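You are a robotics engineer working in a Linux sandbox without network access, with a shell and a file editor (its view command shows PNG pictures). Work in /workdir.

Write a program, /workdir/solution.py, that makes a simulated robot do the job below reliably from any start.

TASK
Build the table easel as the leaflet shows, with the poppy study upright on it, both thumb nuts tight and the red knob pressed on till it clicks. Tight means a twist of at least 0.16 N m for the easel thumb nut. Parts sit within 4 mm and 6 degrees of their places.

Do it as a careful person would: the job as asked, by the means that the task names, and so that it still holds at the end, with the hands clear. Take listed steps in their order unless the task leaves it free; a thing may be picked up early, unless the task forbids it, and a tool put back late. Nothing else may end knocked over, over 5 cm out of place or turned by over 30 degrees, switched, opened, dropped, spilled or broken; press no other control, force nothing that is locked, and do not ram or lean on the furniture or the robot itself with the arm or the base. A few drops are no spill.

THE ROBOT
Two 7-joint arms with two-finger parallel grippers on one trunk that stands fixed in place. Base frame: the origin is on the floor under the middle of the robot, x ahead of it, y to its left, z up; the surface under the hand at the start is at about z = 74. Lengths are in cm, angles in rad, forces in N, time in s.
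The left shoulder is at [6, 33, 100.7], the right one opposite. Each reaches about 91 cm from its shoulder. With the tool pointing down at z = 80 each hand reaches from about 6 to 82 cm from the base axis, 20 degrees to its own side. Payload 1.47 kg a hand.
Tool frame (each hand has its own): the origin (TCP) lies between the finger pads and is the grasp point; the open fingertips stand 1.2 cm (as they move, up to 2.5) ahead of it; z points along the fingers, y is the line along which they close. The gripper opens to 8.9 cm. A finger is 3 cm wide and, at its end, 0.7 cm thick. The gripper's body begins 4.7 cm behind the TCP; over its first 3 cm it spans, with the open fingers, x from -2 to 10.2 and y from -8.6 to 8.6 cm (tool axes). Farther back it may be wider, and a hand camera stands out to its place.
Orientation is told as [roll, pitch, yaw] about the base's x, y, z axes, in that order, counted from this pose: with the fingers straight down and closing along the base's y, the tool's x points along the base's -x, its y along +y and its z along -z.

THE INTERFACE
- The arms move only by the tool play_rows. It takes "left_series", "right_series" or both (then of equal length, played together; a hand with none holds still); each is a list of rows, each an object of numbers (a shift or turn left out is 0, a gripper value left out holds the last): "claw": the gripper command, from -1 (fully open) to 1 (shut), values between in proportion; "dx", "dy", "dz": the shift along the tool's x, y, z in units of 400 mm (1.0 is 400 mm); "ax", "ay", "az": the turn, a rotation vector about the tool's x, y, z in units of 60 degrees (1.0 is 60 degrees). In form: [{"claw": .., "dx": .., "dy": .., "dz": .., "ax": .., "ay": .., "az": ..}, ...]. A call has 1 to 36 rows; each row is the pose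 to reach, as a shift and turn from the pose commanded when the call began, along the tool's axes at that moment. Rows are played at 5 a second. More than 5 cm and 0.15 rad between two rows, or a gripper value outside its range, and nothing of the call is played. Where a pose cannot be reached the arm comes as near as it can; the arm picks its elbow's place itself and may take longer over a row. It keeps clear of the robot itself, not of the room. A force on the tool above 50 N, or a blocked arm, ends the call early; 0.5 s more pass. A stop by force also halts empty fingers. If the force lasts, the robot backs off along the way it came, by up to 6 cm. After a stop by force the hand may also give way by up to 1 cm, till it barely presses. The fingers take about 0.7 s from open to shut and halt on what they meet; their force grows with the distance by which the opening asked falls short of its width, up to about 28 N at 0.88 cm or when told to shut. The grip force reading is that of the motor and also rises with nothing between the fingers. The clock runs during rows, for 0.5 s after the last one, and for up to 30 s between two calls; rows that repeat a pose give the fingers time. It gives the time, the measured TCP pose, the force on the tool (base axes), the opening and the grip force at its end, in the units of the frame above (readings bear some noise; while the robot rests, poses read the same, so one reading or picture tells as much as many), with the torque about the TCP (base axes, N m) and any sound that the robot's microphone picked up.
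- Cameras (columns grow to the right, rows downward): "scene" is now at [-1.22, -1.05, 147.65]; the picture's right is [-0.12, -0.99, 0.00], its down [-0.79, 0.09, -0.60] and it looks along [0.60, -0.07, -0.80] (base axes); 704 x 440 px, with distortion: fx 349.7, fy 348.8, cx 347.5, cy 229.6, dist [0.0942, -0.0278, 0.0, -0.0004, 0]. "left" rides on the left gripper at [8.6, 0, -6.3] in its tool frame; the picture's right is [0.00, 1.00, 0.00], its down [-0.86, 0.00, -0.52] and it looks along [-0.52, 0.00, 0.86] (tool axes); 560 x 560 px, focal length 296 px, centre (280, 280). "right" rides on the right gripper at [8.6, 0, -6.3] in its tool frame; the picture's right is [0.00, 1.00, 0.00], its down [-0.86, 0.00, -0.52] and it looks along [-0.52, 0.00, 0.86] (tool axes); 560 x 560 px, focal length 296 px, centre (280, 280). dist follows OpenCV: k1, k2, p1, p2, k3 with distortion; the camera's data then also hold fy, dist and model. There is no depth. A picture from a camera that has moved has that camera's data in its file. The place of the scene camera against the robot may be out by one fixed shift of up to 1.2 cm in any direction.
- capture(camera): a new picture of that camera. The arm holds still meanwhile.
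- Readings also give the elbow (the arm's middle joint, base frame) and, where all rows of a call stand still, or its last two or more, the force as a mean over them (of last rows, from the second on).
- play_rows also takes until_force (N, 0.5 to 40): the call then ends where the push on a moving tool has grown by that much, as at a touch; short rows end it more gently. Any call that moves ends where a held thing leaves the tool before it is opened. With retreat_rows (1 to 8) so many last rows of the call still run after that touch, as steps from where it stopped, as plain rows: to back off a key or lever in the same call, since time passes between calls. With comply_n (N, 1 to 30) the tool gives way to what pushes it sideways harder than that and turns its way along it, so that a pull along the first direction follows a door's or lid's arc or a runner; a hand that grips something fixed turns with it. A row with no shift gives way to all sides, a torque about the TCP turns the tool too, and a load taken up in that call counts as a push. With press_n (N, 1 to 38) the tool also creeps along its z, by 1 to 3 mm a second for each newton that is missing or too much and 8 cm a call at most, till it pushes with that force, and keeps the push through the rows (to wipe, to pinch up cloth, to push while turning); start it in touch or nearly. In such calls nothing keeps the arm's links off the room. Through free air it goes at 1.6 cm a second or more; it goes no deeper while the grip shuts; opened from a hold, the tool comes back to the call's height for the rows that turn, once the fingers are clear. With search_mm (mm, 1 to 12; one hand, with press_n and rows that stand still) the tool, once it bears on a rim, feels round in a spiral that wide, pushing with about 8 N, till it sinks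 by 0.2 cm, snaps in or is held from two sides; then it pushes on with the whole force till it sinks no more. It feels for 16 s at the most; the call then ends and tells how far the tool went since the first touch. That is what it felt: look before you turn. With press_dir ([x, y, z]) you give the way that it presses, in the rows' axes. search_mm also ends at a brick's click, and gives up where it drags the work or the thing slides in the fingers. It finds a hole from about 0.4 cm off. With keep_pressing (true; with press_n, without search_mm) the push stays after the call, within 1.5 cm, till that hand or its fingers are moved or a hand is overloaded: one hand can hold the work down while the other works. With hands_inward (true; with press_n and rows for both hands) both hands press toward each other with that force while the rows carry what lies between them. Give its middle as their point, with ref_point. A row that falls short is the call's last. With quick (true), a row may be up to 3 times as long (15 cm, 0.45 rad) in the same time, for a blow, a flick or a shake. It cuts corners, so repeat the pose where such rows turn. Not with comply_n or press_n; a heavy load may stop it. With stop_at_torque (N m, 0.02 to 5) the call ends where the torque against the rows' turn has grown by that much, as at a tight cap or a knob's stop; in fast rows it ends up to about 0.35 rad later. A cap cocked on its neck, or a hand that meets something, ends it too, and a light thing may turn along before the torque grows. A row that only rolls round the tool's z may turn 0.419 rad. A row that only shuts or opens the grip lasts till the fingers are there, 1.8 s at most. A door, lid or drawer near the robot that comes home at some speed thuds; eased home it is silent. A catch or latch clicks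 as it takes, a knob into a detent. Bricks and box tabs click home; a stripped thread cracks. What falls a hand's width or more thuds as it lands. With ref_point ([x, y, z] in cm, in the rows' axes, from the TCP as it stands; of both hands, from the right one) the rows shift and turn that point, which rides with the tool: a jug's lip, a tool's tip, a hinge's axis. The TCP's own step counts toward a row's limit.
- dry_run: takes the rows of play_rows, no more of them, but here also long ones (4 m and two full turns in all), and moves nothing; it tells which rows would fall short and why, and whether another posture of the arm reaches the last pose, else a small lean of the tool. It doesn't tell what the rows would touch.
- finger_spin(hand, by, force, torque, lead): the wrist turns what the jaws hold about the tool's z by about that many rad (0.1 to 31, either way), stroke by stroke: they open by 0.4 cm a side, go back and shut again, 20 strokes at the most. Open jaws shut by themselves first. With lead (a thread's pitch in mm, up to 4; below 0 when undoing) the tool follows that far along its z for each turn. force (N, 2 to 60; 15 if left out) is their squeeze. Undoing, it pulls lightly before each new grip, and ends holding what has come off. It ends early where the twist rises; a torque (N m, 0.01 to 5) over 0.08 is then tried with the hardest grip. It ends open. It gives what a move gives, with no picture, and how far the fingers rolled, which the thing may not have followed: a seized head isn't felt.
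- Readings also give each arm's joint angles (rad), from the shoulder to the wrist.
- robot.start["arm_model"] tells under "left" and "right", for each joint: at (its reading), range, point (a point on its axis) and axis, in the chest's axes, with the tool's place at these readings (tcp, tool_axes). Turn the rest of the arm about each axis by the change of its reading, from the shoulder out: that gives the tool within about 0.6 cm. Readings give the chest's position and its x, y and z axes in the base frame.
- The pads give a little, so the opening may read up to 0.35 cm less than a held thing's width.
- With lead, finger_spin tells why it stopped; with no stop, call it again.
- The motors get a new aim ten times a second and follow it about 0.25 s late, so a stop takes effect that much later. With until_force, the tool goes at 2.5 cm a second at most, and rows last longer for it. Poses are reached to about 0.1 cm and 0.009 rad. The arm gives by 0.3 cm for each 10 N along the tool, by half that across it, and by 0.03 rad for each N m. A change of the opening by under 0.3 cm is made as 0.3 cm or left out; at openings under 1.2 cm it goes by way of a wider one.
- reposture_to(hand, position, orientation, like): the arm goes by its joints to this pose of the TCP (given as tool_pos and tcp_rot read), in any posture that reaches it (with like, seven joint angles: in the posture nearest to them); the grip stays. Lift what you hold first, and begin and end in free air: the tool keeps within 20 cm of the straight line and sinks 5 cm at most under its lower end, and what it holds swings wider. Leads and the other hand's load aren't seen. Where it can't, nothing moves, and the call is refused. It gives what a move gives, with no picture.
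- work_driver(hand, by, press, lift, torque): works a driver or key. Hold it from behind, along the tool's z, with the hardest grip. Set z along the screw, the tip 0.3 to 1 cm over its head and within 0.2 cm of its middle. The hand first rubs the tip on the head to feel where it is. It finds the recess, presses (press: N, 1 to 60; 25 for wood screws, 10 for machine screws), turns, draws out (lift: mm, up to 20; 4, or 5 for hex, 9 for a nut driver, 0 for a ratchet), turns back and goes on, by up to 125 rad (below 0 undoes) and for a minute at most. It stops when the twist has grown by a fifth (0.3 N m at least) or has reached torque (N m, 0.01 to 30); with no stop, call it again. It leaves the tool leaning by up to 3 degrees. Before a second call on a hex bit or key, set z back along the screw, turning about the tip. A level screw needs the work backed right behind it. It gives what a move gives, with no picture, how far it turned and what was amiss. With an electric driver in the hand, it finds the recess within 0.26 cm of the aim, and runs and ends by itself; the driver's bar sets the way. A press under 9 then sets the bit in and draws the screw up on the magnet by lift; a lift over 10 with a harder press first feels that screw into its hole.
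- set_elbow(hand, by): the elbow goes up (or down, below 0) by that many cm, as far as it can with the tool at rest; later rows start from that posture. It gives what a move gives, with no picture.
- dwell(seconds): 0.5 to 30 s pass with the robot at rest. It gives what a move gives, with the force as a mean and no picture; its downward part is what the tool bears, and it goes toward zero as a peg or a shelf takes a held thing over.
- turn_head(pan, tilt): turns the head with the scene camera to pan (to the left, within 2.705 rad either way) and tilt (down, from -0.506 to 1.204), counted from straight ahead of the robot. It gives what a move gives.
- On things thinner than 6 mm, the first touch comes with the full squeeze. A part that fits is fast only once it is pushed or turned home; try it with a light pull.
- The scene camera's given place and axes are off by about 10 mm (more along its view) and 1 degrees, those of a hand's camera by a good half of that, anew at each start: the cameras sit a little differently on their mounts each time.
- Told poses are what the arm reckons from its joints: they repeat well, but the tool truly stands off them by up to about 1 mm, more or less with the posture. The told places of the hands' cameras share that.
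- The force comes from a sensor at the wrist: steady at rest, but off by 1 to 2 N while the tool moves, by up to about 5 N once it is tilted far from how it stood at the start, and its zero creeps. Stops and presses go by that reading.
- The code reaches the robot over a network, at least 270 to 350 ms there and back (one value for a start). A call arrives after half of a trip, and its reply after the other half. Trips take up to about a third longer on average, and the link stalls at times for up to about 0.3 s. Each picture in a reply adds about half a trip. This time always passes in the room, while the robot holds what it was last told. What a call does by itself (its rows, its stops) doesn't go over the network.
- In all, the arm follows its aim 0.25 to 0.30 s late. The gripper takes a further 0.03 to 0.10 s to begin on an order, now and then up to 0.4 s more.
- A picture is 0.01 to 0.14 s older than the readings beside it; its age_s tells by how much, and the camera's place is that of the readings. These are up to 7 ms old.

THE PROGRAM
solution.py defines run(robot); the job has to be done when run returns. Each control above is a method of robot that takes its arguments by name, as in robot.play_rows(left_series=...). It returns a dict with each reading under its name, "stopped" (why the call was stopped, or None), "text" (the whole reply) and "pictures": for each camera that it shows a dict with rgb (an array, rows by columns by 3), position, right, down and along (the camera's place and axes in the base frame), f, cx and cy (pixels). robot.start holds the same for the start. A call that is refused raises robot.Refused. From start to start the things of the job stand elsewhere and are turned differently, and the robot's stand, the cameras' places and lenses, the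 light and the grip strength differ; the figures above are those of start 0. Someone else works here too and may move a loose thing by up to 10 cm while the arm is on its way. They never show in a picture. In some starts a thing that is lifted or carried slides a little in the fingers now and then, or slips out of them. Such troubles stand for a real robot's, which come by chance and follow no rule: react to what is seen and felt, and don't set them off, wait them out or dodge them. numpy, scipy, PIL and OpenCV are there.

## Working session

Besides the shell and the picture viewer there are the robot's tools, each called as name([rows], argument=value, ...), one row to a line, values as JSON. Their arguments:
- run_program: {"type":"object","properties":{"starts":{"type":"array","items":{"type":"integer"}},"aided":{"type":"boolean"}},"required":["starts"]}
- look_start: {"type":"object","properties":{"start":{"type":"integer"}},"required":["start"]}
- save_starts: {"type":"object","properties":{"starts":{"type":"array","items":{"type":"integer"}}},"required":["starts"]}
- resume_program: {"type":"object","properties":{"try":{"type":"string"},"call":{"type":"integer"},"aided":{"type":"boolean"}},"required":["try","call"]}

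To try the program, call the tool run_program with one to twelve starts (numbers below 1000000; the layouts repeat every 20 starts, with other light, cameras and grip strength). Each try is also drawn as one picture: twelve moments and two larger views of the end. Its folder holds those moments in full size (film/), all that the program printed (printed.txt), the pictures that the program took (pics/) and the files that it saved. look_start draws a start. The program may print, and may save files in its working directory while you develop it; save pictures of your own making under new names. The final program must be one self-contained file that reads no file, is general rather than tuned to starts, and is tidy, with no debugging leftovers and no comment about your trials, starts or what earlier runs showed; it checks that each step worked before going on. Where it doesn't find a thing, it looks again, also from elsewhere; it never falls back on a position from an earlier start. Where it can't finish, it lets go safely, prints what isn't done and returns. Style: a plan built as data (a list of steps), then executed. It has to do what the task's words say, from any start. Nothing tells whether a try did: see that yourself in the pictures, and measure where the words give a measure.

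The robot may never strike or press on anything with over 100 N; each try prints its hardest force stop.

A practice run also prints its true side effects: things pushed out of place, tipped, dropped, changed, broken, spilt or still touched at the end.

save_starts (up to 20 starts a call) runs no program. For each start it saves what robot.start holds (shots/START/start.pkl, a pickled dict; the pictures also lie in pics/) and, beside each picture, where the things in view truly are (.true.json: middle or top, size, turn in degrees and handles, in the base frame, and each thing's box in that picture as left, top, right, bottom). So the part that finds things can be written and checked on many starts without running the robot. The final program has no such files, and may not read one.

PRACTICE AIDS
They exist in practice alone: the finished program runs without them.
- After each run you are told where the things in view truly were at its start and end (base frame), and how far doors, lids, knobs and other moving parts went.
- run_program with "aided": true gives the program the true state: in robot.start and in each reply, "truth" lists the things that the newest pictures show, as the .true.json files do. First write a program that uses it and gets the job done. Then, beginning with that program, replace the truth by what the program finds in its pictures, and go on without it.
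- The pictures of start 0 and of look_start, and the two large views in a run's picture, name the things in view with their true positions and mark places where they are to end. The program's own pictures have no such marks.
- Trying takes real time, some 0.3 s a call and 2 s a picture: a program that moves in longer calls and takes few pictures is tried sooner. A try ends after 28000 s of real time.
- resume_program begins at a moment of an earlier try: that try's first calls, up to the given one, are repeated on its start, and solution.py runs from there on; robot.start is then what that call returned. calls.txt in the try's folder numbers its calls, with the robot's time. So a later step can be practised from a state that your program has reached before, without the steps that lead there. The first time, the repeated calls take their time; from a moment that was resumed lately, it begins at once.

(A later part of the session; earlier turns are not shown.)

View /workdir/runs/027_start118/film.png

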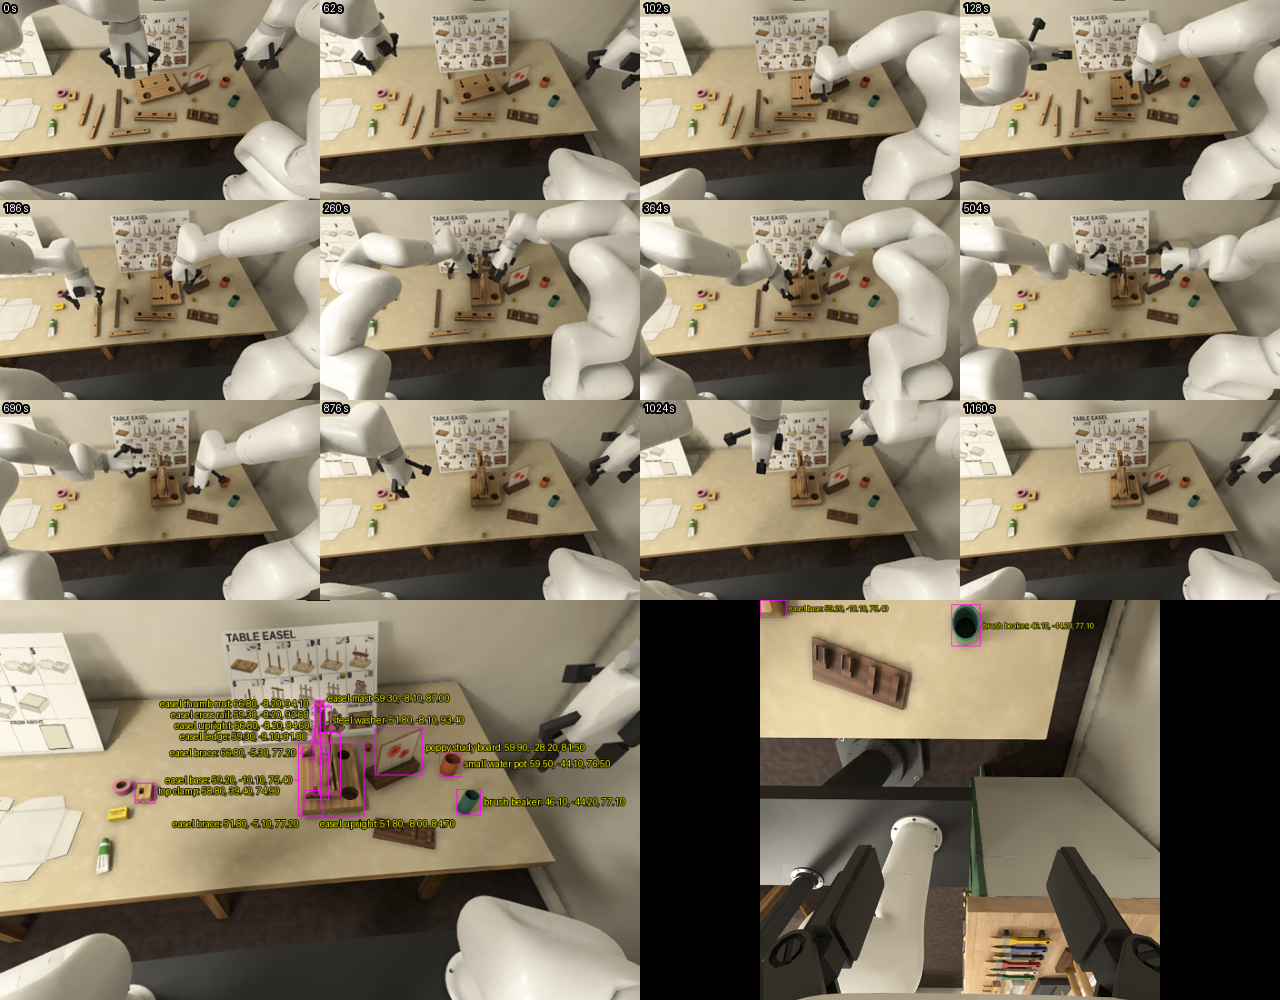

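View /workdir/v/s.png

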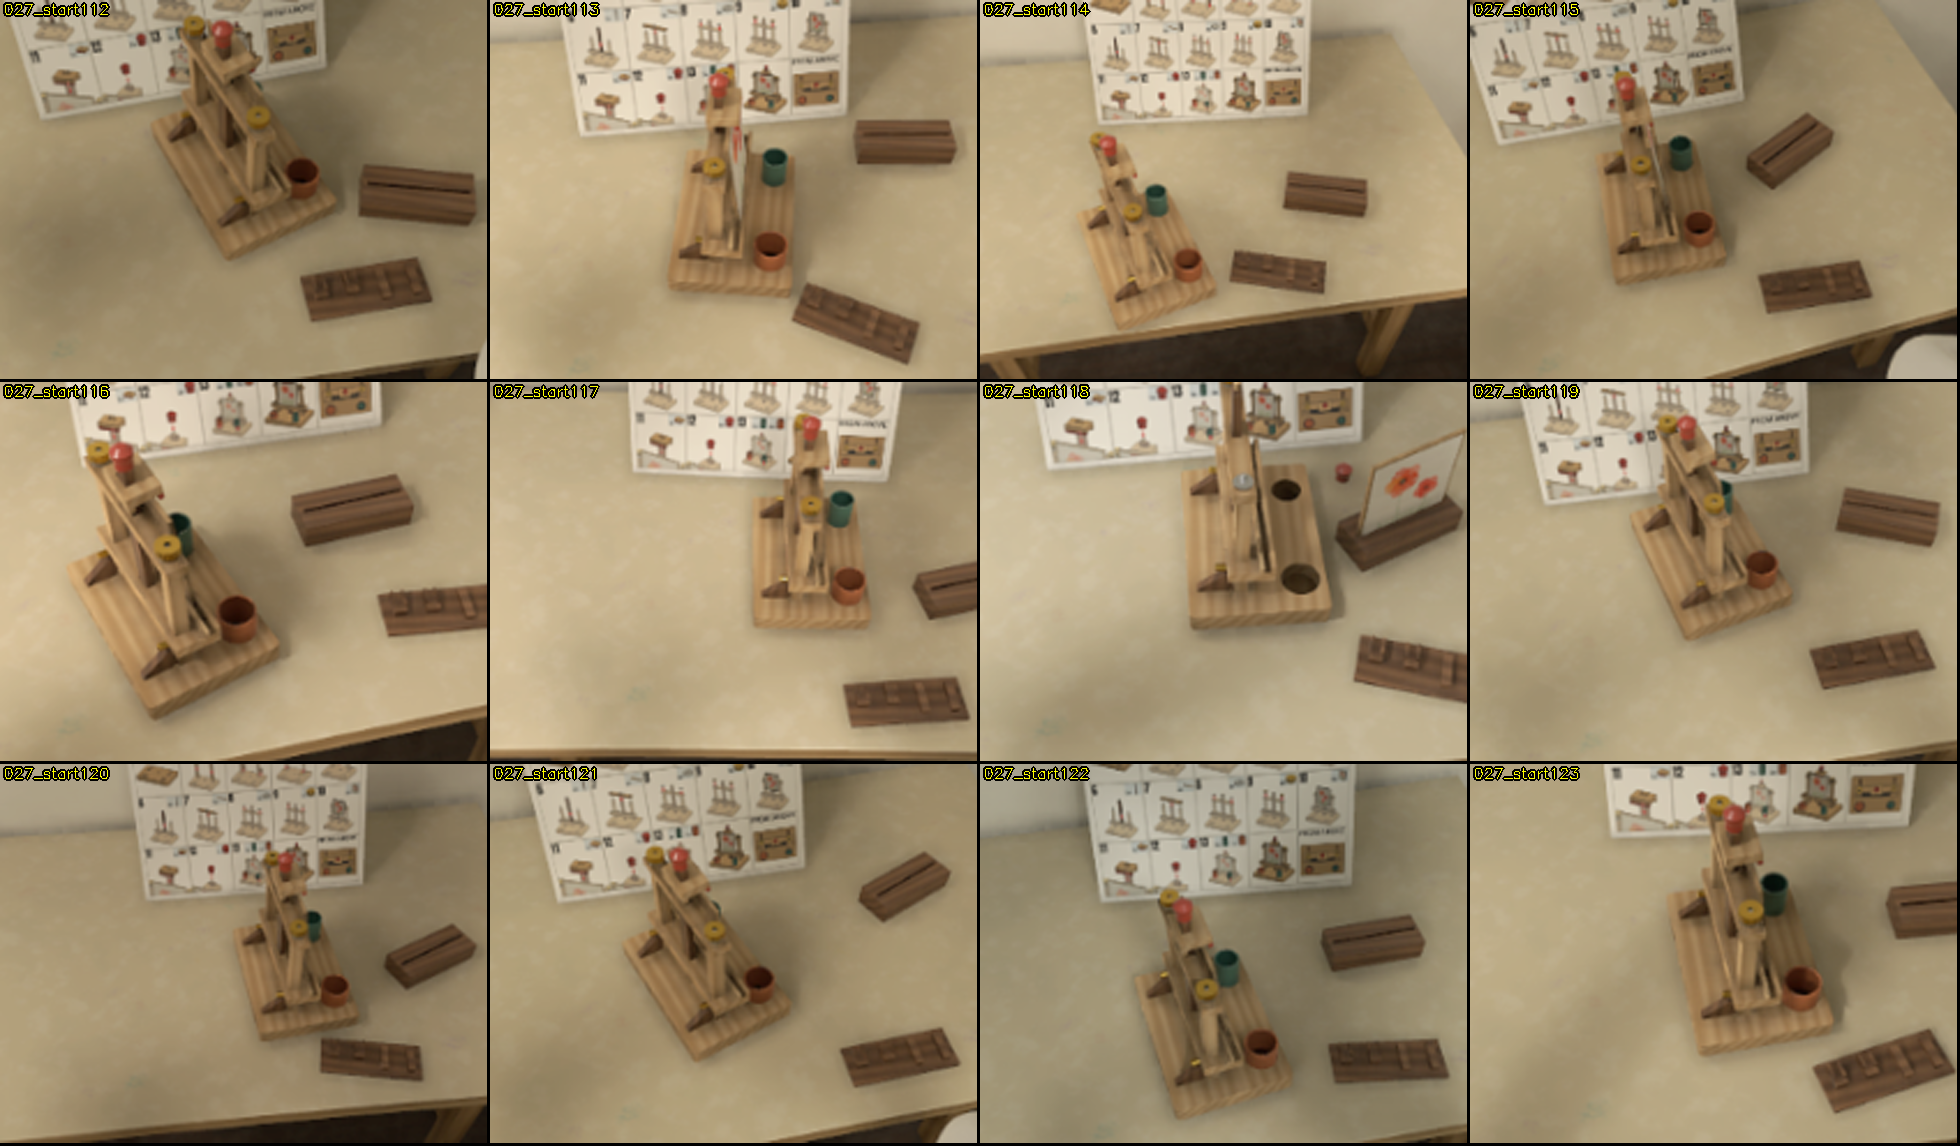

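```bash
cd /workdir; sed -n 425,505p runs/027_start118/calls.txt | cut -c1-260; ls runs/027_start118; ls runs/027_start118/pics | tail -120 | grep png | tr '\n' ' '
```

```text
425 767.8 s finger_spin
426 829.8 s finger_spin
427 864.0 s finger_spin
428 865.2 s play_rows
429 866.7 s play_rows
430 867.0 s capture
431 867.5 s capture
432 870.5 s reposture_to
433 873.1 s reposture_to
434 875.8 s reposture_to
435 877.7 s reposture_to
436 878.0 s capture
437 880.6 s play_rows
438 883.5 s play_rows
439 883.8 s capture
440 885.2 s play_rows
441 886.9 s play_rows
442 887.2 s capture
443 889.0 s reposture_to
444 890.5 s play_rows
445 892.4 s play_rows
446 892.7 s capture
447 893.1 s capture
448 893.6 s capture
449 894.1 s capture
450 896.1 s reposture_to
451 898.5 s reposture_to
452 901.5 s reposture_to
453 901.8 s capture
454 904.9 s reposture_to
455 905.2 s capture
456 910.2 s reposture_to
457 910.5 s capture
458 915.6 s reposture_to
459 918.2 s reposture_to
460 920.1 s reposture_to
461 921.6 s reposture_to
462 921.9 s capture
463 924.6 s play_rows
464 927.4 s play_rows
465 927.8 s capture
466 929.4 s play_rows
467 931.0 s play_rows
468 931.3 s capture
469 933.2 s play_rows
470 933.5 s capture
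471 933.9 s capture
472 935.8 s play_rows
473 936.2 s capture
474 936.7 s capture
475 939.4 s reposture_to
476 942.7 s reposture_to
477 943.1 s capture
478 946.4 s reposture_to
479 951.1 s reposture_to
480 951.4 s capture
481 954.6 s reposture_to
482 954.9 s capture
483 960.5 s reposture_to
484 960.9 s capture
485 967.4 s reposture_to
486 967.7 s capture
487 971.0 s reposture_to
488 971.3 s capture
489 973.6 s play_rows
490 974.0 s capture
491 974.4 s capture
492 979.4 s reposture_to
493 979.8 s capture
494 985.7 s reposture_to
495 988.0 s reposture_to
496 988.3 s capture
497 991.4 s reposture_to
498 991.7 s capture
499 996.2 s reposture_to
500 996.5 s capture
501 1003.2 s reposture_to
502 1003.5 s capture
503 1007.0 s reposture_to
504 1007.4 s capture
505 1009.6 s play_rows
calls.txt
film
film.png
pics
printed.txt
solution.py
496_left.png 497_right.png 498_left.png 499_right.png 503_right.png 505_right.png 507_right.png 512_left.png 516_left.png 519_left.png 521_left.png 522_right.png 524_left.png 525_right.png 528_left.png 531_left.png 533_left.png 535_right.png 537_right.png 540_right.png 542_left.png 543_right.png 545_left.png 548_left.png 550_left.png 552_right.png 554_right.png 556_right.png 558_left.png 559_right.png 561_left.png 565_left.png 567_left.png 569_right.png 571_right.png 573_right.png 575_left.png 576_right.png 579_left.png 582_left.png 584_left.png 586_right.png 588_right.png 591_right.png 593_left.png 594_right.png 597_left.png 600_left.png 602_left.png 604_right.png 606_right.png 608_right.png 610_left.png 611_right.png 614_left.png 617_left.png 620_left.png 622_right.png 624_right.png 626_right.png 
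```

```bash
cd /workdir; cat src/i_handle.py
```

```text
# ---------------------------------------------------------------------------- handling parts

class Handler(Mover):
    """Finds loose parts, takes them up and sets them down."""
    ABOVE = pose(0.35 * Z)    # a part is planned to be set down so much higher than it will be
    work_room = Boxes()       # where parts are better not set down

    def look(self, *arms):
        return [arm.capture(self.other(arm)) for arm in arms]

    def overview(self, arm, spots):
        """Pictures from above; each spot is the camera's position and the hand's yaw and lean."""
        views = []
        for position, yaw, lean in spots:
            T = pose(axes=DOWN) @ turn(Z, yaw) @ turn(Y, lean)
            tools = np.array([shift(*(position - (T @ CAMERA)[:3, 3]))
                              @ T @ turn(Z, slack) for slack in (0, 0.4, -0.4)])
            q, costs = self.postures(arm, tools, self.obstacles(arm))
            costs[arm.hand(WIDE_OPEN).gaps(tools, self.obstacles(arm)) < 2] = np.inf
            best = np.argmin(costs + (0, 1, 1))
            if costs[best] < np.inf and self.attempt_travel(arm, tools[best], q[best]):
                views += self.look(arm)
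        return views

    def survey(self, aside=0.0):
        """Pictures of the whole table from both hands."""
        views = []
        for arm, y, side in zip(self.arms, (14, -30), (1, -1)):
            views += self.overview(arm, [((31, y + aside, 116), 0, 0.25),
                                         ((44, y - aside, 116), side * PI / 2, 0.25),
                                         ((60, y + aside, 116), PI, 0.54)])
        return views

    def views_round(self, point):
        """Pictures of a place on the table from three sides, by an empty hand."""
        arm = min(self.arms, key=lambda arm: 100 * bool(arm.load)
                  + np.linalg.norm(point + 4 * Y - arm.linkage.shoulder))
        tall = any(np.linalg.norm((t.T[:3, 3] - point)[:2]) < 25 for t in self.scene.riders())
        height, out = 41 if tall else 32, (point - arm.linkage.shoulder) * (1, 1, 0)
        middle = arm.linkage.shoulder * (1, 1, 0) + unit(out) * np.clip(np.linalg.norm(out), 32, 58)
        bearing, spots = -np.arctan2(out[1], out[0]), []
        for swing, lean in ((PI, 0.54), (PI / 2, 0.3), (-PI / 2, 0.3)):
            side = (pose(axes=DOWN) @ turn(Z, bearing + swing))[:3, 0]
            spots.append((middle + (TABLE + height) * Z + side * (0.54 - lean) * height,
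                          bearing + swing, lean))
        return self.overview(arm, spots)

    def take_stock(self):
        """Calibrates the cameras and finds everything, looking again for what is missing."""
        scene, views = self.scene, []
        for aside in (0, 9, -9):
            views += self.survey(aside)
            if not scene.base.guess and scene.calibrate(views):
                for arm in self.arms[::-1]:
                    x, y = scene.base.T[:2, 3]
                    views += self.overview(arm, [((min(x - 3, 62), y, 106), PI, 0.54)])
                scene.calibrate(views)
            if scene.base.guess:
                scene.chart_table(views)
                scene.take_stock(views, anyhow=aside < 0)
                scene.refine(views)
                scene.chart_table(views)
            LOG("missing", [t.kind.name for t in scene.things if not t.guess])
            if len(scene.known()) == len(scene.things):
                return
        raise Trouble("not found: " + ", ".join(t.kind.name for t in scene.things if not t.guess))

    def relocate(self, thing, near):
        """Looks for a thing that is not where it was thought to be, and checks the others too."""
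        scene, views = self.scene, self.look(*self.arms)
        for more, least in ((lambda: self.views_round(near), 0.67), (self.survey, 0.6),
                            (lambda: self.survey(9), 0.5)):
            views += more()
            if scene.find(thing, views, True, least):
                LOG("found again:", thing.kind.name, thing.T[:3, 3], thing.T[2, :3], thing.level)
                return scene.review(views, [thing])
        raise Trouble(f"the {thing.kind.name} cannot be found")

    # ---- taking up

    def wishes(self, kind, below=np.inf):
        """The pairs of arm and grip for a kind of part, with their costs, up to some cost."""
        return {(arm, grip): grip.cost
                for arm in self.arms for grip in kind.grips if grip.cost < below}

    def picks(self, thing, wishes, gone=()):
        """Stances for taking a thing where it is, if some others were gone. Those that have been
        tried on it in vain cost more."""
        parts = [thing.T @ T for T in thing.kind.turns]
        found = self.stances(wishes, parts, thing.exit, self.scene.boxes([thing, *gone]))
        for stance, tried in itertools.product(found, thing.tried):
            alike = (abs(stance.T - tried.T) < (0.2, 0.2, 0.2, 1)).all()
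            stance.cost += alike and stance.arm is tried.arm
        return sorted(found, key=lambda stance: stance.cost)

    def grasp(self, thing, stance):
        """Closes the hand on a thing. If a look shows it elsewhere, it is only found again."""
        arm, grip = stance.arm, stance.grip
        opening = grip.width + 2 * grip.play
        LOG("grasp", thing.kind.name, arm.side, (list(thing.kind.grips) + thing.makeshifts + [grip]).index(grip), round(stance.cost, 2), stance.T[:3, 3])
        thing.tried.append(stance)
        self.travel(arm, stance.hover, stance.q, stance.sweep(), opening)
        least = 0.55 if thing.carrier else max(0.78 - 0.17 * thing.misses["unclear"], 0.44)
        if not self.scene.confirms(self.look(arm), thing, least) and not thing.carrier:
            before = thing.T
            self.relocate(thing, before[:3, 3])
            thing.misses["unclear"] += 1 if thing.kind.like(before, thing.T, 1, 0.3) else 0.35
            return False
        part = thing.T @ thing.kind.turns[stance.tag]
        if thing.kind.axis is not None:
            part = pose(part[:3, 3], aligned(stance.T @ inv(grip.T), part, thing.kind.axis))
        goal = part @ grip.T
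        LOG("off by", gap(goal, stance.T))
        if (gap(goal, stance.T) > np.array([1.0, 0.2])).any():
            return False
        way = stance.hover[:3, 3] - stance.T[:3, 3]
        sides = hand_boxes(opening + 2).at(along(goal, way, [0.35, 0.6]))
        near = 1 if sides.touch(self.scene.boxes([thing]), 0.5) or not thing.level else 0.6
        arm.move(pose(near * way) @ goal, opening=opening)
        arm.move(goal, step=0.5, until_force=5)
        if gap(goal, arm.tool)[0] < 0.3 and self.still_there(arm, thing):
            if grip.dip:
                arm.move(goal @ shift(0, 0, grip.dip), step=0.07, until_force=2)
            arm.set_fingers(0)
            if -0.5 < arm.opening - grip.width < 0.3:
                thing.set(inv(arm.tool) @ part, arm, shift(0, 0, finger_reach(grip.width) - 0.7))
                arm.load, arm.grip, arm.clicked = thing, grip, False
                return True
            arm.set_fingers(opening)
        LOG("missed")
        arm.move(pose(way) @ goal)
        if not thing.carrier:
            self.scene.find(thing, self.views_round(thing.T[:3, 3]), True, 0.6)
        return False

    def still_there(self, arm, thing):
        """Whether a last look from between the open fingers leaves no doubt about the thing."""
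        seen, nudge = self.scene.sightings(thing, self.look(arm)), Guess(cm=0.1, rad=0.01)
        seen[0].chain = seen[0].chain + [nudge]
        fit(seen, [nudge])
        LOG("still there", len(seen[0]), support(seen), SHOW([seen[0].view], seen))
        return len(seen[0]) < 40 or support(seen) > 0.45

    def take(self, thing, stance):
        """Grasps and lifts a thing, and sees how it sits in the fingers."""
        arm, way = stance.arm, thing.exit
        if not self.grasp(thing, stance):
            return False
        arm.move(pose(unit(way)) @ arm.aim, pose(way) @ arm.aim)
        self.check_load(arm)
        return True

    def check_load(self, arm, *others, earlier=()):
        """Measures the held thing anew, with any things that it is to meet; gives the sightings
        of those."""
        if not arm.holds():
            raise Trouble(f"the {arm.load.kind.name} is no longer in the fingers")
        views = self.look(arm, self.other(arm)) if others else self.look(arm)
        places = [thing.T for thing in others]
        _, *seen = self.scene.measure(views, [arm.load, *others], earlier)
        guess = arm.load.guess
        LOG("in hand", to_twist(inv(guess.nominal) @ guess.T))
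        if (gap(guess.nominal, guess.T) > np.array([0.25, 0.04])).any():
            guess.settle((1, 0, 1, 0, 1, 0))
        for thing, sightings, T in zip(others, seen, places):
            if gap(T, thing.T)[0] > 1.5 or in_view(sightings) and support(sightings) < 0.45:
                raise Trouble(f"the {thing.kind.name} is not where it was")
        return sum(seen, [])

    # ---- setting down

    def held(self, arm):
        """The grip that the hand has on its load, as last seen."""
        return Grip(inv(arm.load.local), arm.grip.width, 0, arm.grip.play)

    def let_go(self, arm):
        arm.load, arm.engaged = None, False
        arm.set_fingers(min(arm.grip.width + 2 * arm.grip.play, WIDE_OPEN))
        self.withdraw(arm, 1.5)

    def set_down(self, arm, stance):
        """Carries the load to a stance over the table and leaves it there."""
        thing = arm.load
        self.travel(arm, stance.hover, stance.q, stance.sweep())
        part = inv(self.ABOVE) @ stance.T @ inv(stance.grip.T)
        self.check_load(arm)
        goal = part @ inv(thing.local)
        arm.move(pose(0.7 * thing.LIFT) @ goal)
        if not arm.move(pose(0.8 * Z) @ goal, step=0.5, until_force=5):
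            raise Trouble(f"something is in the way of the {thing.kind.name}")
        arm.move(pose(-0.3 * Z) @ goal, step=0.12, until_force=2.5)
        thing.set(part)
        thing.misses.clear()
        thing.tried.clear()
        self.let_go(arm)

    def spots(self, thing, keep_out, rest):
        """Free places for a thing in holders and on the table, the likeliest to serve first."""
        scene, kind = self.scene, thing.kind
        x, y = np.mgrid[scene.near_edge + 3:78:3, -51:40:3].reshape(2, -1)
        points = np.column_stack([x, y, np.full(len(x), TABLE)])
        reach = np.min([np.linalg.norm((points - arm.linkage.shoulder)[:, :2], axis=1)
                        for arm in self.arms], 0)
        cost = (0.03 * np.linalg.norm(points - thing.T[:3, 3], axis=1) + ((reach - 46) / 14) ** 2
                + 2 * np.exp((scene.near_edge - x) / 7))
        yaws = [0] if kind.stands_round(rest) else np.arange(12) * PI / 6
        places = np.array([pose(p) @ turn(Z, yaw) for p in points for yaw in yaws])
        poses, body = places @ rest, kind.shape.body
        gaps = np.minimum(body.gaps(poses, scene.boxes([thing])), body.gaps(poses, keep_out) + 1.0)
        a, b, _ = abs(body.at(rest).corners()).max((0, 1)) + 2
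        floor = np.mgrid[-a:a:int(2 * a) * 1j, -b:b:int(2 * b) * 1j, 0:1].reshape(3, -1)
        cells = Chart.cells((places[:, :3, :3] @ floor + places[:, :3, 3:]).transpose(0, 2, 1))
        cells = np.clip(cells, 0, np.array(Chart.SIZE) - 1)
        free = scene.bare[cells[..., 0], cells[..., 1]].all(1) & (gaps > 1.3)
        cost = np.repeat(cost, len(yaws)) + 0.5 * (3 - gaps)
        cost += self.random.uniform(0, 0.6, len(poses))
        order = np.argsort(cost + 3 * (body.gaps(poses, self.work_room) < 0))
        return scene.free_slots(thing) + list(poses[order[free[order]]])

    def putting(self, thing, nows, laters, keep_out):
        """A stance, if there is one, for setting a thing down with one of the wishes in nows, such
        that one of those in laters can take it up again. If none of nows can set it down the
        usual way up, it is laid on a side from which another grip can."""
        kind, turns, things = thing.kind, thing.kind.turns, self.scene.boxes([thing])
        size, rests = 24 if len(turns) < 8 else 4, kind.rests[:1]
        if not kind.suited(nows, rests[0]):
            laters = kind.suited(self.wishes(kind), rests[0])
            rests = [rest for rest in kind.rests
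                     if kind.suited(nows, rest) and kind.suited(laters, rest)]
        for rest in rests:
            spots = self.spots(thing, keep_out, rest)
            for first in range(0, min(len(spots), 16 * size), size):
                parts = np.array([T @ spin for T in spots[first:first + size] for spin in turns])
                puts, again = self.stances(nows, self.ABOVE @ parts, thing.LIFT, things), {}
                for s in self.stances(laters, parts, thing.LIFT, things)[::-1] if puts else []:
                    again[s.tag // len(turns)] = s.cost + laters[s.arm, s.grip]
                options = [(s.cost + nows[s.arm, s.grip] + again[s.tag // len(turns)], s)
                           for s in puts if s.tag // len(turns) in again]
                if options:
                    return min(options, key=lambda option: option[0])[1]
        return None

    def hand_over(self, arm, wanted):
        """Passes the load to the other hand, in the air and in one of the wanted grips; tells
        whether there was a way to."""
        thing, taker, obstacles = arm.load, self.other(arm), self.obstacles(arm)
        holder = hand_boxes(arm.opening + 2 * arm.grip.play).at(along(SAME, -Z, (0, 3)))
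        parts = [pose((40, 0, 116), R) @ pose(-thing.kind.middle)
                 for R in Rotation.from_quat(self.random.normal(size=(80, 4))).as_matrix()]
        tools, options = parts @ inv(thing.local), []
        q, costs = self.postures(arm, tools, obstacles)
        costs[arm.hand().gaps(tools, obstacles + self.trunk) < 3] = np.inf
        wanted = [grip for who, grip in wanted if who is taker and not taker.load]
        for grip, (tag, spin) in itertools.product(wanted, enumerate(thing.kind.turns)):
            approach = spin @ along(grip.T, -grip.T[:3, 2], (0, 3, 7))
            sweep = hand_boxes(grip.width + 2 * grip.play).at(approach)
            if len(options) < 300 and not sweep.at(thing.local).touch(holder, 0.3):
                goals = parts @ spin @ grip.T
                hovers = goals @ shift(0, 0, -7)
                theirs, total = self.postures(taker, hovers, obstacles)
                total += costs + grip.cost
                total[sweep.gaps(parts, obstacles + self.trunk) < 2] = np.inf
                options += [(k, Stance(taker, grip, goals[k], hovers[k], theirs[k], total[k], tag))
                            for k in np.flatnonzero(total < np.inf)]
        for k, stance in sorted(options, key=lambda option: option[1].cost)[:60]:
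            links = arm.linkage.links(q[k][None]), taker.linkage.links(stance.q[None])
            if stance.sweep().touch(links[0], 2.5) or links[1].touch(holder.at(tools[k]), 2.5):
                continue
            LOG("hand over", thing.kind.name)
            with contextlib.suppress(NoWay):
                arm.engaged = False
                self.travel(arm, tools[k], q[k])
                arm.engaged = True
                if not self.grasp(thing, stance):
                    break
                self.let_go(arm)
                return True
        arm.engaged = False
        return False

    def set_aside(self, arm, laters, keep_out=Boxes()):
        """Sets the load down where one of the wishes in laters, or else any, can take it again.
        If this hand cannot, the other one does."""
        thing = arm.load
        for holder in (arm, self.other(arm)):
            if holder is arm or self.hand_over(arm, self.wishes(thing.kind, SPARE)):
                for wishes in (laters, self.wishes(thing.kind)):
                    stance = self.putting(thing, {(holder, self.held(holder)): 0}, wishes, keep_out)
                    if stance:
                        return self.set_down(holder, stance)
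        raise Trouble(f"the {thing.kind.name} can be neither set down nor handed over")

    def regrip(self, arm, wanted):
        """Brings the load nearer to being held in one of the wanted ways."""
        kind = arm.load.kind
        stance = self.putting(arm.load, {(arm, self.held(arm)): 0}, wanted, Boxes())
        if stance:
            self.set_down(arm, stance)
        elif not (self.hand_over(arm, wanted) or self.hand_over(arm, self.wishes(kind, SPARE))):
            self.set_aside(arm, wanted)

    def take_up(self, thing, laters, keep_out=Boxes(), waiting=()):
        """Takes up a loose thing, best in a grip that can set it down for one of the wishes in
        laters, and gives the arm. Loose parts that hem it in go first, but not those that are
        themselves waiting for it."""
        waiting = [thing, *waiting]
        for _ in range(5):
            usual = [grip for grip in thing.kind.grips if thing.level or not grip.dip]
            wishes = list(itertools.product(self.arms, usual + thing.makeshifts))
            picks = {(s.arm, s.grip): s for s in self.picks(thing, wishes)[::-1]}
            if not picks:
                hemmed = self.picks(thing, wishes, set(self.scene.movable()) - set(waiting))
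                if not hemmed:
                    thing.misses["hemmed in"] += 1
                    raise Trouble(f"no hand can get at the {thing.kind.name}")
                self.clear(hemmed[0].sweep().grown(1.2), waiting)
                continue
            nows = {wish: s.cost for wish, s in sorted(picks.items(), key=lambda p: p[1].cost)[:8]}
            put = self.putting(thing, nows, laters, keep_out)
            pick = picks[(put.arm, put.grip) if put else next(iter(nows))]
            if self.take(thing, pick):
                return pick.arm
        raise Trouble(f"the {thing.kind.name} could not be taken up")

    def shift_thing(self, thing, keep_out, waiting=()):
        """Moves a loose part out of some room, to where it is easy to take up again."""
        laters = self.wishes(thing.kind, 0.5)
        self.set_aside(self.take_up(thing, laters, keep_out, waiting), laters, keep_out)

    def empty_hand(self, arm):
        if arm.load:
            self.set_aside(arm, self.wishes(arm.load.kind, 0.5))

    def clear(self, boxes, waiting=()):
        """Moves the loose parts that lie within the boxes to places outside them."""
        for thing in self.scene.movable():
            if thing not in waiting and thing.shape.hull.at(thing.T).touch(boxes):
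                LOG("clearing", thing.kind.name)
                self.shift_thing(thing, boxes.grown(0.5), waiting)
```

```bash
cd /workdir; sed -n 298,366p src/j_build.py; cat src/h_motion.py
```

```text
            wrist = moved(s.T, -22 * Z) - seat[:3, 3]
            s.cost += 0.15 * max(-wrist[1] * np.sign(s.arm.linkage.shoulder[1]), 0)
        return sorted(found, key=lambda stance: stance.cost)

    def easiest(self, step, base, things):
        """How awkward a step is, and the way of doing it that is least so. What comes from a
        holder has to go in as it is taken."""
        kind, options = KINDS[step.kind], []
        wishes = self.wishes(kind, SPARE)
        if self.scene.slots(kind):
            wishes = {(s.arm, s.grip) for thing in self.scene.loose() if thing.kind is kind
                      for s in self.picks(thing, wishes)} or wishes
        for way in filter(None, (step, step.otherwise)):
            found = self.seatings(way, wishes, base, things)
            options.append((found[0].cost + (way is not step) if found else HOPELESS, way))
        return min(options, key=lambda option: option[0])

    def fetch(self, step):
        """Gets the step's part into a hand so that it can be put in place; gives that stance."""
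        scene, kind = self.scene, KINDS[step.kind]
        fitting = self.wishes(kind, SPARE)

        def seatings(wishes, without):
            return self.seatings(step, wishes, scene.base.T, scene.boxes(without))

        for _ in range(12):
            arm = next((arm for arm in self.arms if arm.load), None)
            if arm and arm.load.kind is not kind:
                self.empty_hand(arm)
                continue
            if arm and arm.grip.cost < SPARE:
                held = self.held(arm)
                as_meant = (gap(held.T, arm.grip.T) < np.array([0.45, 0.1])).all()
                for grip in [held] + [arm.grip] * bool(as_meant):
                    for stance in seatings([(arm, grip)], [arm.load]):
                        return stance
            things = [arm.load] if arm else [t for t in scene.loose() if t.kind is kind]
            ranks = [(t.misses["hemmed in"], t.level) for t in things]    # a tumbled one goes first
            things = [t for t, rank in zip(things, ranks) if rank == min(ranks)]
            finals = {(s.arm, s.grip): s.cost for s in seatings(fitting, things[:1])[::-1]}
            if not finals:
                blocked = seatings(fitting, scene.movable() + things)
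                if not blocked:
                    self.site = None
                    raise Trouble("no hand reaches the place")
                if arm:
                    self.empty_hand(arm)
                self.clear(blocked[0].sweep().grown(1.2))
            elif arm:
                LOG("regrip", kind.name)
                self.regrip(arm, finals)
            else:
                options = [(s.cost + finals[s.arm, s.grip], thing, s)
                           for thing in things for s in self.picks(thing, finals)]
                if options:
                    self.take(*min(options, key=lambda option: option[0])[1:])
                else:
                    LOG("relay", kind.name)
                    self.take_up(things[0], finals)
        raise Trouble(f"no {kind.name} could be taken up in a way that serves")

    # ---- lining it up by sight

    def gate_pose(self, step, gate):
        """The pose in which the part just meets a gate: square to the base, or to two posts."""
        hosts = [self.built[name].T for _, name, _ in gate]
        own = np.array([point for point, _, _ in gate], float)
        theirs = np.array([moved(T, point) for T, (_, _, point) in zip(hosts, gate)])
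        axes = (self.scene.base.T @ step.seat)[:3, :3]
# ---------------------------------------------------------------------------- planning moves

@dataclass(eq=False)
class Stance:
    """How an arm meets a part: the tool's pose there, and its pose and posture on the approach."""
    arm: Arm
    grip: Grip
    T: np.ndarray
    hover: np.ndarray
    q: np.ndarray
    cost: float
    tag: int = 0

    def sweep(self):
        """The room that the arm takes from the approach to the part."""
        linkage, way = self.arm.linkage, self.hover[:3, 3] - self.T[:3, 3]
        q = np.vstack([self.q, linkage.follow(self.q[None], self.T[None])[0]])
        hand = hand_boxes(self.grip.width + 2 * self.grip.play)
        return linkage.links(q) + hand.at(along(self.T, way, np.linspace(0, 1, 4)))


def seconds(q, other):
    """About how long an arm takes between two postures."""
    return abs(q - other).max(-1) / 0.75


class Mover:
    """Plans and makes the arms' moves through free air."""

    def __init__(self, robot, scene):
        self.scene = scene
        self.arms = [Arm(robot, "left"), Arm(robot, "right")]
        self.trunk = Boxes.of(((-12, -50, 60), (15, 50, 76)), ((-10, -9, 60), (6, 9, 160)), *(
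            arm.linkage.shoulder + [(-8, -8, -27), (8, 8, 8)] for arm in self.arms))
        self.random = np.random.default_rng(1)

    def other(self, arm):
        return self.arms[arm is self.arms[0]]

    def obstacles(self, arm):
        return self.scene.room() + self.scene.boxes([arm.load])

    def postures(self, arm, tools, obstacles, way=None):
        """The easiest clear posture for each tool pose, and its cost: infinite if there is none.
        With a way, the posture is that for the pose shifted by it, and must lead back."""
        best, costs = np.zeros((len(tools), 7)), np.full(len(tools), np.inf)
        if not len(tools):
            return best, costs
        linkage = arm.linkage
        index, q = linkage.solve(tools)
        cost = np.zeros(len(index))
        for share in (0, 0.5, 1) if len(index) and way is not None else [0] * bool(len(index)):
            if share:
                q, reached = linkage.follow(q, along(tools[index], way, [share])[:, 0], 5)
                cost[~reached] = np.inf
            room = linkage.gaps(q, obstacles)
            cost += np.where(room > 1, 0.05 * (3 - room), np.inf)
            cost += linkage.strain(q)[0] / (1 if way is None else 3)
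        cost += 0.08 * seconds(q, arm.joints)
        for k in np.argsort(-cost):
            best[index[k]], costs[index[k]] = q[k], cost[k]
        return best, costs

    def stances(self, wishes, parts, way, things):
        """Stances for the wishes (arm, grip) on a part at any of its poses, coming from way and
        clear of the things' boxes. Each is tagged with the index of its pose."""
        room = self.scene.room() + self.trunk
        shares = np.linspace(0, 1, int(np.linalg.norm(way) / 2.5) + 2)
        clear = {}
        for grip in {grip: None for _, grip in wishes}:
            hand = hand_boxes(grip.width + 2 * grip.play) + hand_boxes(grip.width)[:4]
            tools = np.reshape(parts, (-1, 4, 4)) @ grip.T
            tags = np.flatnonzero((tools[:, 2, 2] < 0.05) & (hand.gaps(tools, room, 0.2) > 0.05))
            gaps = hand.gaps(along(tools[tags], way, shares), things, 1.3).reshape(-1, len(shares))
            clear[grip] = [(grip, tag, tools[tag], grip.cost + 1.5 * max(0.7 - free.min(), 0))
                           for tag, free in zip(tags, gaps) if free.min() > 0.08 and free[-1] > 0.6]
        found = []
        for arm in self.arms:
            options = [entry for who, grip in wishes if who is arm for entry in clear[grip]]
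            q, costs = self.postures(arm, np.array([o[2] for o in options]),
                                     self.scene.room() + things, way)
            found += [Stance(arm, grip, T, pose(way) @ T, q[k], cost + costs[k], tag)
                      for k, (grip, tag, T, cost) in enumerate(options) if costs[k] < np.inf]
        return sorted(found, key=lambda stance: stance.cost)

    def gaps(self, arm, q, obstacles):
        """Tool poses for the postures, and the least gap between arm and obstacles in each."""
        tools = arm.linkage.forward(q)[0]
        return tools, np.minimum(arm.hand().gaps(tools, obstacles + self.trunk, 3.5),
                                 arm.linkage.gaps(q, obstacles, 3.5))

    def passable(self, arm, a, b, obstacles):
        """Whether the joints can go straight from one posture to another. The gap to the
        obstacles may be small near the ends and must be wide between them."""
        tools, gaps = self.gaps(arm, np.linspace(a, b, int(abs(b - a).max() / 0.05) + 3), obstacles)
        gone = np.r_[0, np.cumsum(np.linalg.norm(np.diff(tools[:, :3, 3], axis=0), axis=1))]
        needed = np.minimum(gaps[0] + 0.15 * gone, gaps[-1] + 0.15 * (gone[-1] - gone))
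        return (gaps > np.minimum(needed - np.clip(needed / 2, 0.05, 0.4), 3.2)).all()

    def raised(self, arm, q):
        """The posture, and the same with the hand higher up or drawn in."""
        T = arm.linkage.forward(q[None])[0][0]
        inward = unit((arm.linkage.shoulder - T[:3, 3]) * (1, 1, 0))
        ways = [7 * Z, 15 * Z + 4 * inward, 24 * Z + 12 * inward, 4 * Z - 12 * T[:3, 2],
                8 * Z + 12 * inward, -5 * T[:3, 2], 10 * Z + 8 * X]
        goals = np.array([pose(way) @ T for way in ways])
        others, reached = arm.linkage.follow(np.tile(q, (len(goals), 1)), goals, 10)
        return np.vstack([q, others[reached]])

    def exposure(self, arm, q):
        """For each posture, how near the load is to being carried off the table top: 0 to 1."""
        kind = arm.load.kind
        x, _, z, _ = (arm.linkage.forward(q)[0] @ arm.load.local @ np.r_[kind.middle, 1]).T
        margin = x - self.scene.near_edge - 0.4 * kind.half.max() - 0.25 * (z - TABLE)
        return 1 / (1 + np.exp(margin / 2.5))

    def route(self, arm, q, obstacles):
        """The quickest clear list of postures that leads to q, or None. Loads stay over the
        table where they can."""
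        linkage, random, n = arm.linkage, self.random, 90
        starts, ends = self.raised(arm, arm.joints), self.raised(arm, q)
        share = np.clip(random.uniform(-0.2, 1.2, (n, 1)) + random.normal(0, 0.3, (n, 7)), 0, 1)
        mixed = (1 - share) * random.choice(starts, n) + share * random.choice(ends, n)
        mixed[:, 1] -= random.uniform(0, 0.7, n)
        mixed[:, 0] += random.normal(0, 0.2, n)
        nodes = np.vstack([starts[1:], ends[1:], np.clip(mixed, linkage.low, linkage.high)])
        nodes = np.vstack([arm.joints, q, nodes[self.gaps(arm, nodes, obstacles)[1] > 2.5]])
        costs = 1.2 + seconds(nodes[:, None], nodes) + 0.05 * abs(nodes[:, None] - nodes).sum(2)
        if arm.load:
            middles = (nodes[:, None] + nodes).reshape(-1, 7) / 2
            risk = self.exposure(arm, middles).reshape(costs.shape)
            costs *= 1 + 2 * risk + risk.diagonal() + risk.diagonal()[:, None]
        passable = functools.cache(lambda a, b: self.passable(arm, nodes[a], nodes[b], obstacles))
        for _ in range(400):
            lengths, onward = dijkstra(costs, indices=1, return_predecessors=True)
            if lengths[0] == np.inf:
                break
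            route = [0]
            while route[-1] != 1:
                route.append(onward[route[-1]])
            closed = next((leg for leg in zip(route, route[1:]) if not passable(*leg)), None)
            if closed is None:
                return nodes[route[1:]]
            costs[closed] = costs[closed[::-1]] = np.inf
        return None

    def go(self, arm, goal, q):
        """Swings the arm to a pose and posture; tells whether there was a clear way."""
        route = self.route(arm, q, self.obstacles(arm) + self.other(arm).boxes())
        for stop in [] if route is None else route:
            arm.swing(stop, goal if np.array_equal(stop, q) else None)
        return route is not None

    def travel(self, arm, goal, q, needed=Boxes(), opening=WIDE_OPEN):
        """Takes the tool to the goal in posture q. The other arm makes way unless it is engaged;
        needed is further room that it must not take up. An empty hand travels wide open, or with
        the given opening where it would not fit otherwise."""
        other = self.other(arm)
        self.withdraw(arm)
        fixed = self.obstacles(arm) + (other.boxes() if other.engaged else Boxes())
        if not arm.load and hand_boxes(WIDE_OPEN).at(goal).touch(fixed, 1.2):
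            arm.set_fingers(min(opening, arm.opening))
        else:
            self.spread(arm)
        there = arm.linkage.links(q[None]) + arm.hand().at(goal)
        crowded = (there + needed).touch(other.boxes(), 2.5) and not other.engaged
        if crowded or not self.go(arm, goal, q):
            if not other.engaged:
                self.retire(other, there + needed)
            if there.touch(other.boxes()) or not self.go(arm, goal, q):
                raise NoWay(f"there is no clear way for the {arm.side} arm")
        self.spread(arm)

    def attempt_travel(self, arm, goal, q):
        """Travels if there is a way, and tells whether there was."""
        try:
            self.travel(arm, goal, q)
            return True
        except NoWay as trouble:
            LOG("no way:", trouble)
            return False

    def spread(self, arm):
        """Opens an empty hand wide, out of its camera's way, where there is room."""
        obstacles = self.obstacles(arm) + self.other(arm).boxes()
        if not arm.load and not hand_boxes(WIDE_OPEN).at(arm.tool).touch(obstacles, 0.8):
            arm.set_fingers(WIDE_OPEN)

    def retire(self, arm, taken=Boxes(), first_try=True):
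        """Takes an arm to its own side, out of the taken room; the other goes first if it bars
        the way."""
        self.withdraw(arm)
        spots = (32, 44, 108), (27, 58, 112), (15, 66, 116)
        for margin, (x, y, z) in itertools.product((2.5, 0.1), spots):
            spot = pose((x, np.sign(arm.linkage.shoulder[1]) * y, z), DOWN)
            if gap(spot, arm.tool)[0] < 3 and not arm.boxes().touch(taken, margin):
                return
            obstacles = self.obstacles(arm) + self.other(arm).boxes() + taken.grown(margin - 1)
            tools = np.array([spot @ turn(Z, k * PI / 6) for k in range(12)])
            q, costs = self.postures(arm, tools, obstacles)
            costs[arm.hand().gaps(tools, obstacles) < 1] = np.inf
            best = np.argmin(costs + 0.3 * seconds(q, arm.joints))
            if costs[best] < np.inf and self.go(arm, tools[best], q[best]):
                return
        if not first_try or self.other(arm).engaged:
            raise NoWay(f"the {arm.side} arm cannot make way")
        self.retire(self.other(arm), first_try=False)
        self.withdraw(arm, 2.5)
        self.retire(arm, taken, False)

    def withdraw(self, arm, wanted=0.5):
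        """Backs the hand out in a straight line, if it stands close to anything."""
        obstacles = self.obstacles(arm) + self.other(arm).boxes()
        now = arm.hand().at(arm.tool).clearance(obstacles).min()
        if now >= wanted:
            return
        back, inward = -arm.tool[:3, 2], unit((arm.linkage.shoulder - arm.tool[:3, 3]) * (1, 1, 0))
        ways = unit([back, Z, back + Z, back + 0.5 * inward, Z + inward, inward])
        lengths, options = np.arange(1.0, 21.0), []
        for rank, way in enumerate(ways):
            tools = along(arm.tool, way, lengths)
            q, reached = arm.linkage.follow(np.tile(arm.joints, (len(tools), 1)), tools, 8)
            gaps, links = arm.hand().gaps(tools, obstacles), arm.linkage.gaps(q, obstacles)
            worst = np.minimum.accumulate(np.where(reached, np.minimum(gaps, links), -9))
            merit = np.minimum(gaps, 2.2) + 8 * np.minimum(worst - min(now, 0.25), 0)
            options += zip(merit - 0.03 * lengths - 0.1 * rank, tools)
        arm.move(max(options, key=lambda option: option[0])[1], step=2.5)

    def crossed(self, arm, q, taken):
        """For each posture, whether the taken room lies between it and the arm's own side."""
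        outward = -np.sign(arm.linkage.shoulder[1] * arm.linkage.axes[0, 2])
        swung = q[:, None] - np.outer([0.15, 0.3, 0.5], [outward, 0.3, 0, 0, 0, 0, 0])
        return self.gaps(arm, swung.reshape(-1, 7), taken)[1].reshape(-1, 3).min(1) < 2.5

    def viewpoint(self, arm, point, taken, flaw, reach=(15, 25), heights=(0.25, 1.15)):
        """A tool pose and posture from which the arm's camera sees a point, with the arm clear of
        the taken room. flaw(tool) rates what the picture would lack."""
        n, random = 800, self.random
        bearing, height = random.uniform(-PI, PI, n), random.uniform(*heights, n)
        out = np.column_stack([np.cos(bearing) * np.cos(height), np.sin(bearing) * np.cos(height),
                               np.sin(height)])
        sight = unit(random.normal(size=(n, 3)) * 0.12 - out)
        right = unit(np.cross(random.normal(size=(n, 3)) * 0.8 - Z, sight))
        cameras = np.tile(SAME, (n, 1, 1))
        cameras[:, :3] = np.stack([right, np.cross(sight, right), sight,
                                   point + out * random.uniform(*reach, (n, 1))], 2)
        tools = np.vstack([[arm.tool], cameras @ inv(CAMERA)])
        obstacles = self.obstacles(arm) + taken
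        hand = arm.hand() + hand_boxes(1.5)[:8]
        clear = (hand.gaps(tools, obstacles + self.trunk, 2.5) > 2.2) & (tools[:, 2, 2] < 0.1)
        here = clear[0] and not arm.linkage.links(arm.joints[None]).touch(obstacles, 1.5)
        tools = tools[1:][clear[1:]][:250]
        q, costs = self.postures(arm, tools, obstacles + taken.grown(1.5))
        costs += 0.3 + 0.05 * seconds(q, arm.joints) + 3 * self.crossed(arm, q, taken)
        costs += 2 * ((q[:, 5] < -1.1) & (tools[:, 2, 2] > -0.2))    # the robot shuns this posture
        options = [(costs[k] + flaw(tools[k]), tools[k], q[k])
                   for k in np.argsort(costs)[:30] if costs[k] < np.inf]
        options += [(flaw(arm.tool), arm.tool, None)] * bool(here)
        LOG("viewpoints", len(tools), len(options), np.sort([o[0] for o in options])[:3])
        return [option[1:] for option in sorted(options, key=lambda option: option[0])]

    def take_viewpoint(self, arm, *arguments, **options):
        """Goes to the best viewpoint that there is a way to; tells whether there was any."""
        return any(q is None or self.attempt_travel(arm, tool, q)
                   for tool, q in self.viewpoint(arm, *arguments, **options)[:6])
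```

```bash
cd /workdir; ls runs/027_start118/pics | grep png | awk -F_ '$1>=455 && $1<=530' | tr '\n' ' '; echo; cat runs/027_start118/pics/$(ls runs/027_start118/pics | grep json | tail -1); echo; cat rp.py | head -60; cat dev.py | head -80
```

```text
455_right.png 458_right.png 462_right.png 465_right.png 466_left.png 468_right.png 469_left.png 479_left.png 480_right.png 486_left.png 489_left.png 492_left.png 496_left.png 497_right.png 498_left.png 499_right.png 503_right.png 505_right.png 507_right.png 512_left.png 516_left.png 519_left.png 521_left.png 522_right.png 524_left.png 525_right.png 528_left.png 
{"position": [60.03, -30.05, 116.0], "right": [-0.0008, -1.0, 0.0028], "down": [-1.0, 0.0009, 0.0049], "along": [-0.0049, -0.0028, -1.0], "f": 296.3, "cx": 280.0, "cy": 280.0, "age_s": 0.051}
"""replay helpers: rebuilds views from a run's log"""
from dev import *
VERB=[1]
def LOG(*a):
    if VERB[0]: print(*[np.round(x,3).tolist() if isinstance(x,(float,np.ndarray,np.floating)) else x for x in a])
def SHOW(*a): return ''
exec(compile(source(),'all.py','exec')); open('all.py','w').write(source())
class Replay:
    class Refused(Exception): pass
    def __init__(s,d):
        s.d=d if d.startswith('runs') else 'runs/'+d; s.o=log(s.d); s.start=s.o[0][3]; s.L={e[0]:e for e in s.o}
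        if 'left' not in s.start.get('pictures',{}): s.start['pictures']={k:dict(position=[0,0,0],right=X,down=Y,along=Z) for k in('left','right')}
        s.b=Builder(s)
        for a in s.b.arms:
            if gap(a.mount.T,CAMERA)[0]>5: a.mount.T=a.mount.nominal=a.mount.home=CAMERA
    def state(s,name):
        st=pickle.load(open(f'{s.d}/state_{name}.pkl','rb')); b=s.b; sc=b.scene
        for t,(c,g,o,seat) in zip(sc.things,st['things']):
            t.carrier=sc.base if c=='base' else None; t.offset=o; t.seat=seat
            if g is not None: t.guess=Guess(g[1]); t.guess.T=g[0]
        sc.top,sc.bare,sc.near_edge,b.site=st['top'],st['bare'],st['edge'],st['site']
        sc.rate_cells()
        b.built={k:sc.things[i] for k,i in st['built'].items()}
        for a,T in zip(b.arms,st['mounts']): a.mount.T=T if abs(T[:3,3]).max()>5 else a.mount.nominal@T
        s.at(st['call']); return b
    def at(s,n):
        e=[e for e in s.o if e[0]<=n and isinstance(e[3],dict) and 'left_tool_pos' in e[3]][-1]
        for a in s.b.arms: a.read(e[3]); a.aim=a.tool
    def capture(s,camera): return {'pictures':{camera:picture(s.d,s.L[s.n])}}
    def view(s,n):
        s.at(n); s.n=n; arm=s.b.arms[s.L[n][2]['camera']=='right']; v=arm.capture(s.b.other(arm)); v.call=n; v.side=arm.side; return v
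    def captures(s,a=0,b=1e9): return [e[0] for e in s.o if e[1]=='capture' and a<=e[0]<=b]
"""development helpers (not part of the solution)"""
import glob,pickle,json,sys,os,time
import numpy as np, cv2
from geo import load, loadpic
def source(parts=None):
    return ''.join(open(f).read() for f in sorted(glob.glob('/workdir/src/[a-y]_*.py')) if parts is None or os.path.basename(f)[0] in parts)
def overlay(sightings,scale=2,crop=None,view=None,gamma=0.8):
    v=view or sightings[0].view
    im=cv2.resize(v.rgb[:,:,::-1],None,fx=scale,fy=scale,interpolation=cv2.INTER_CUBIC); im=(255*(im/255.)**gamma).astype(np.uint8).copy()
    allp=[]
    for s in sightings:
        if s.view is not v or not len(s): continue
        px,n,_=s.linearise([]); allp.append(px)
        for p,m,t in zip(px,s.miss,s.trust):
            c=(0,255,0) if abs(m)<1.2 and t>0.3 else (0,0,255)
            cv2.circle(im,tuple(np.round(((p+.5)*scale-.5)*16).astype(int)),14,c,-1,cv2.LINE_AA,4)
    if crop is True and allp:
        a=np.vstack(allp); lo=np.maximum(a.min(0)-15,0); hi=a.max(0)+15; crop=(lo[0],hi[0],lo[1],hi[1])
    if crop is not None and crop is not True:
        x0,x1,y0,y1=[int(k*scale) for k in crop]; im=im[y0:y1,x0:x1]
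    return im
def tile(ims,out,width=2000,labels=None):
    rows=[];cur=[];w=0
    for k,i in enumerate(ims):
        if labels is not None:
            i=i.copy(); cv2.putText(i,str(labels[k]),(3,14),0,0.5,(0,0,0),3); cv2.putText(i,str(labels[k]),(3,14),0,0.5,(0,255,255),1)
        if cur and w+i.shape[1]>width: rows.append(cur);cur=[];w=0
        cur.append(i);w+=i.shape[1]+3
    rows.append(cur); R=[]
    for r in rows:
        h=max(i.shape[0] for i in r); R.append(np.hstack([np.pad(i,((0,h-i.shape[0]+3),(0,3),(0,0))) for i in r]))
    w=max(r.shape[1] for r in R); cv2.imwrite(out,np.vstack([np.pad(r,((0,0),(0,w-r.shape[1]),(0,0))) for r in R]))
np.set_printoptions(precision=3,suppress=True,linewidth=200)
def log(d):
    f=open(d+'/log.pkl','rb'); o=[]
    while 1:
        try: o.append(pickle.load(f))
        except (EOFError,pickle.UnpicklingError): break
    files=sorted((g for g in glob.glob(d+'/pics/*.png') if int(os.path.basename(g).split('_')[0])>0),key=lambda g:int(os.path.basename(g).split('_')[0]))
    caps=[e for e in o if e[1]=='capture' and isinstance(e[3],dict)]
    for e,g in zip(caps,files[-len(caps):]): e[3]['file']=g
    return o
def picture(d,entry):
    n,name,k,o=entry; side=k['camera']; assert side in o['file']; p=dict(o['pictures'][side]); p['rgb']=cv2.imread(o['file'])[:,:,::-1].copy(); return p
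```

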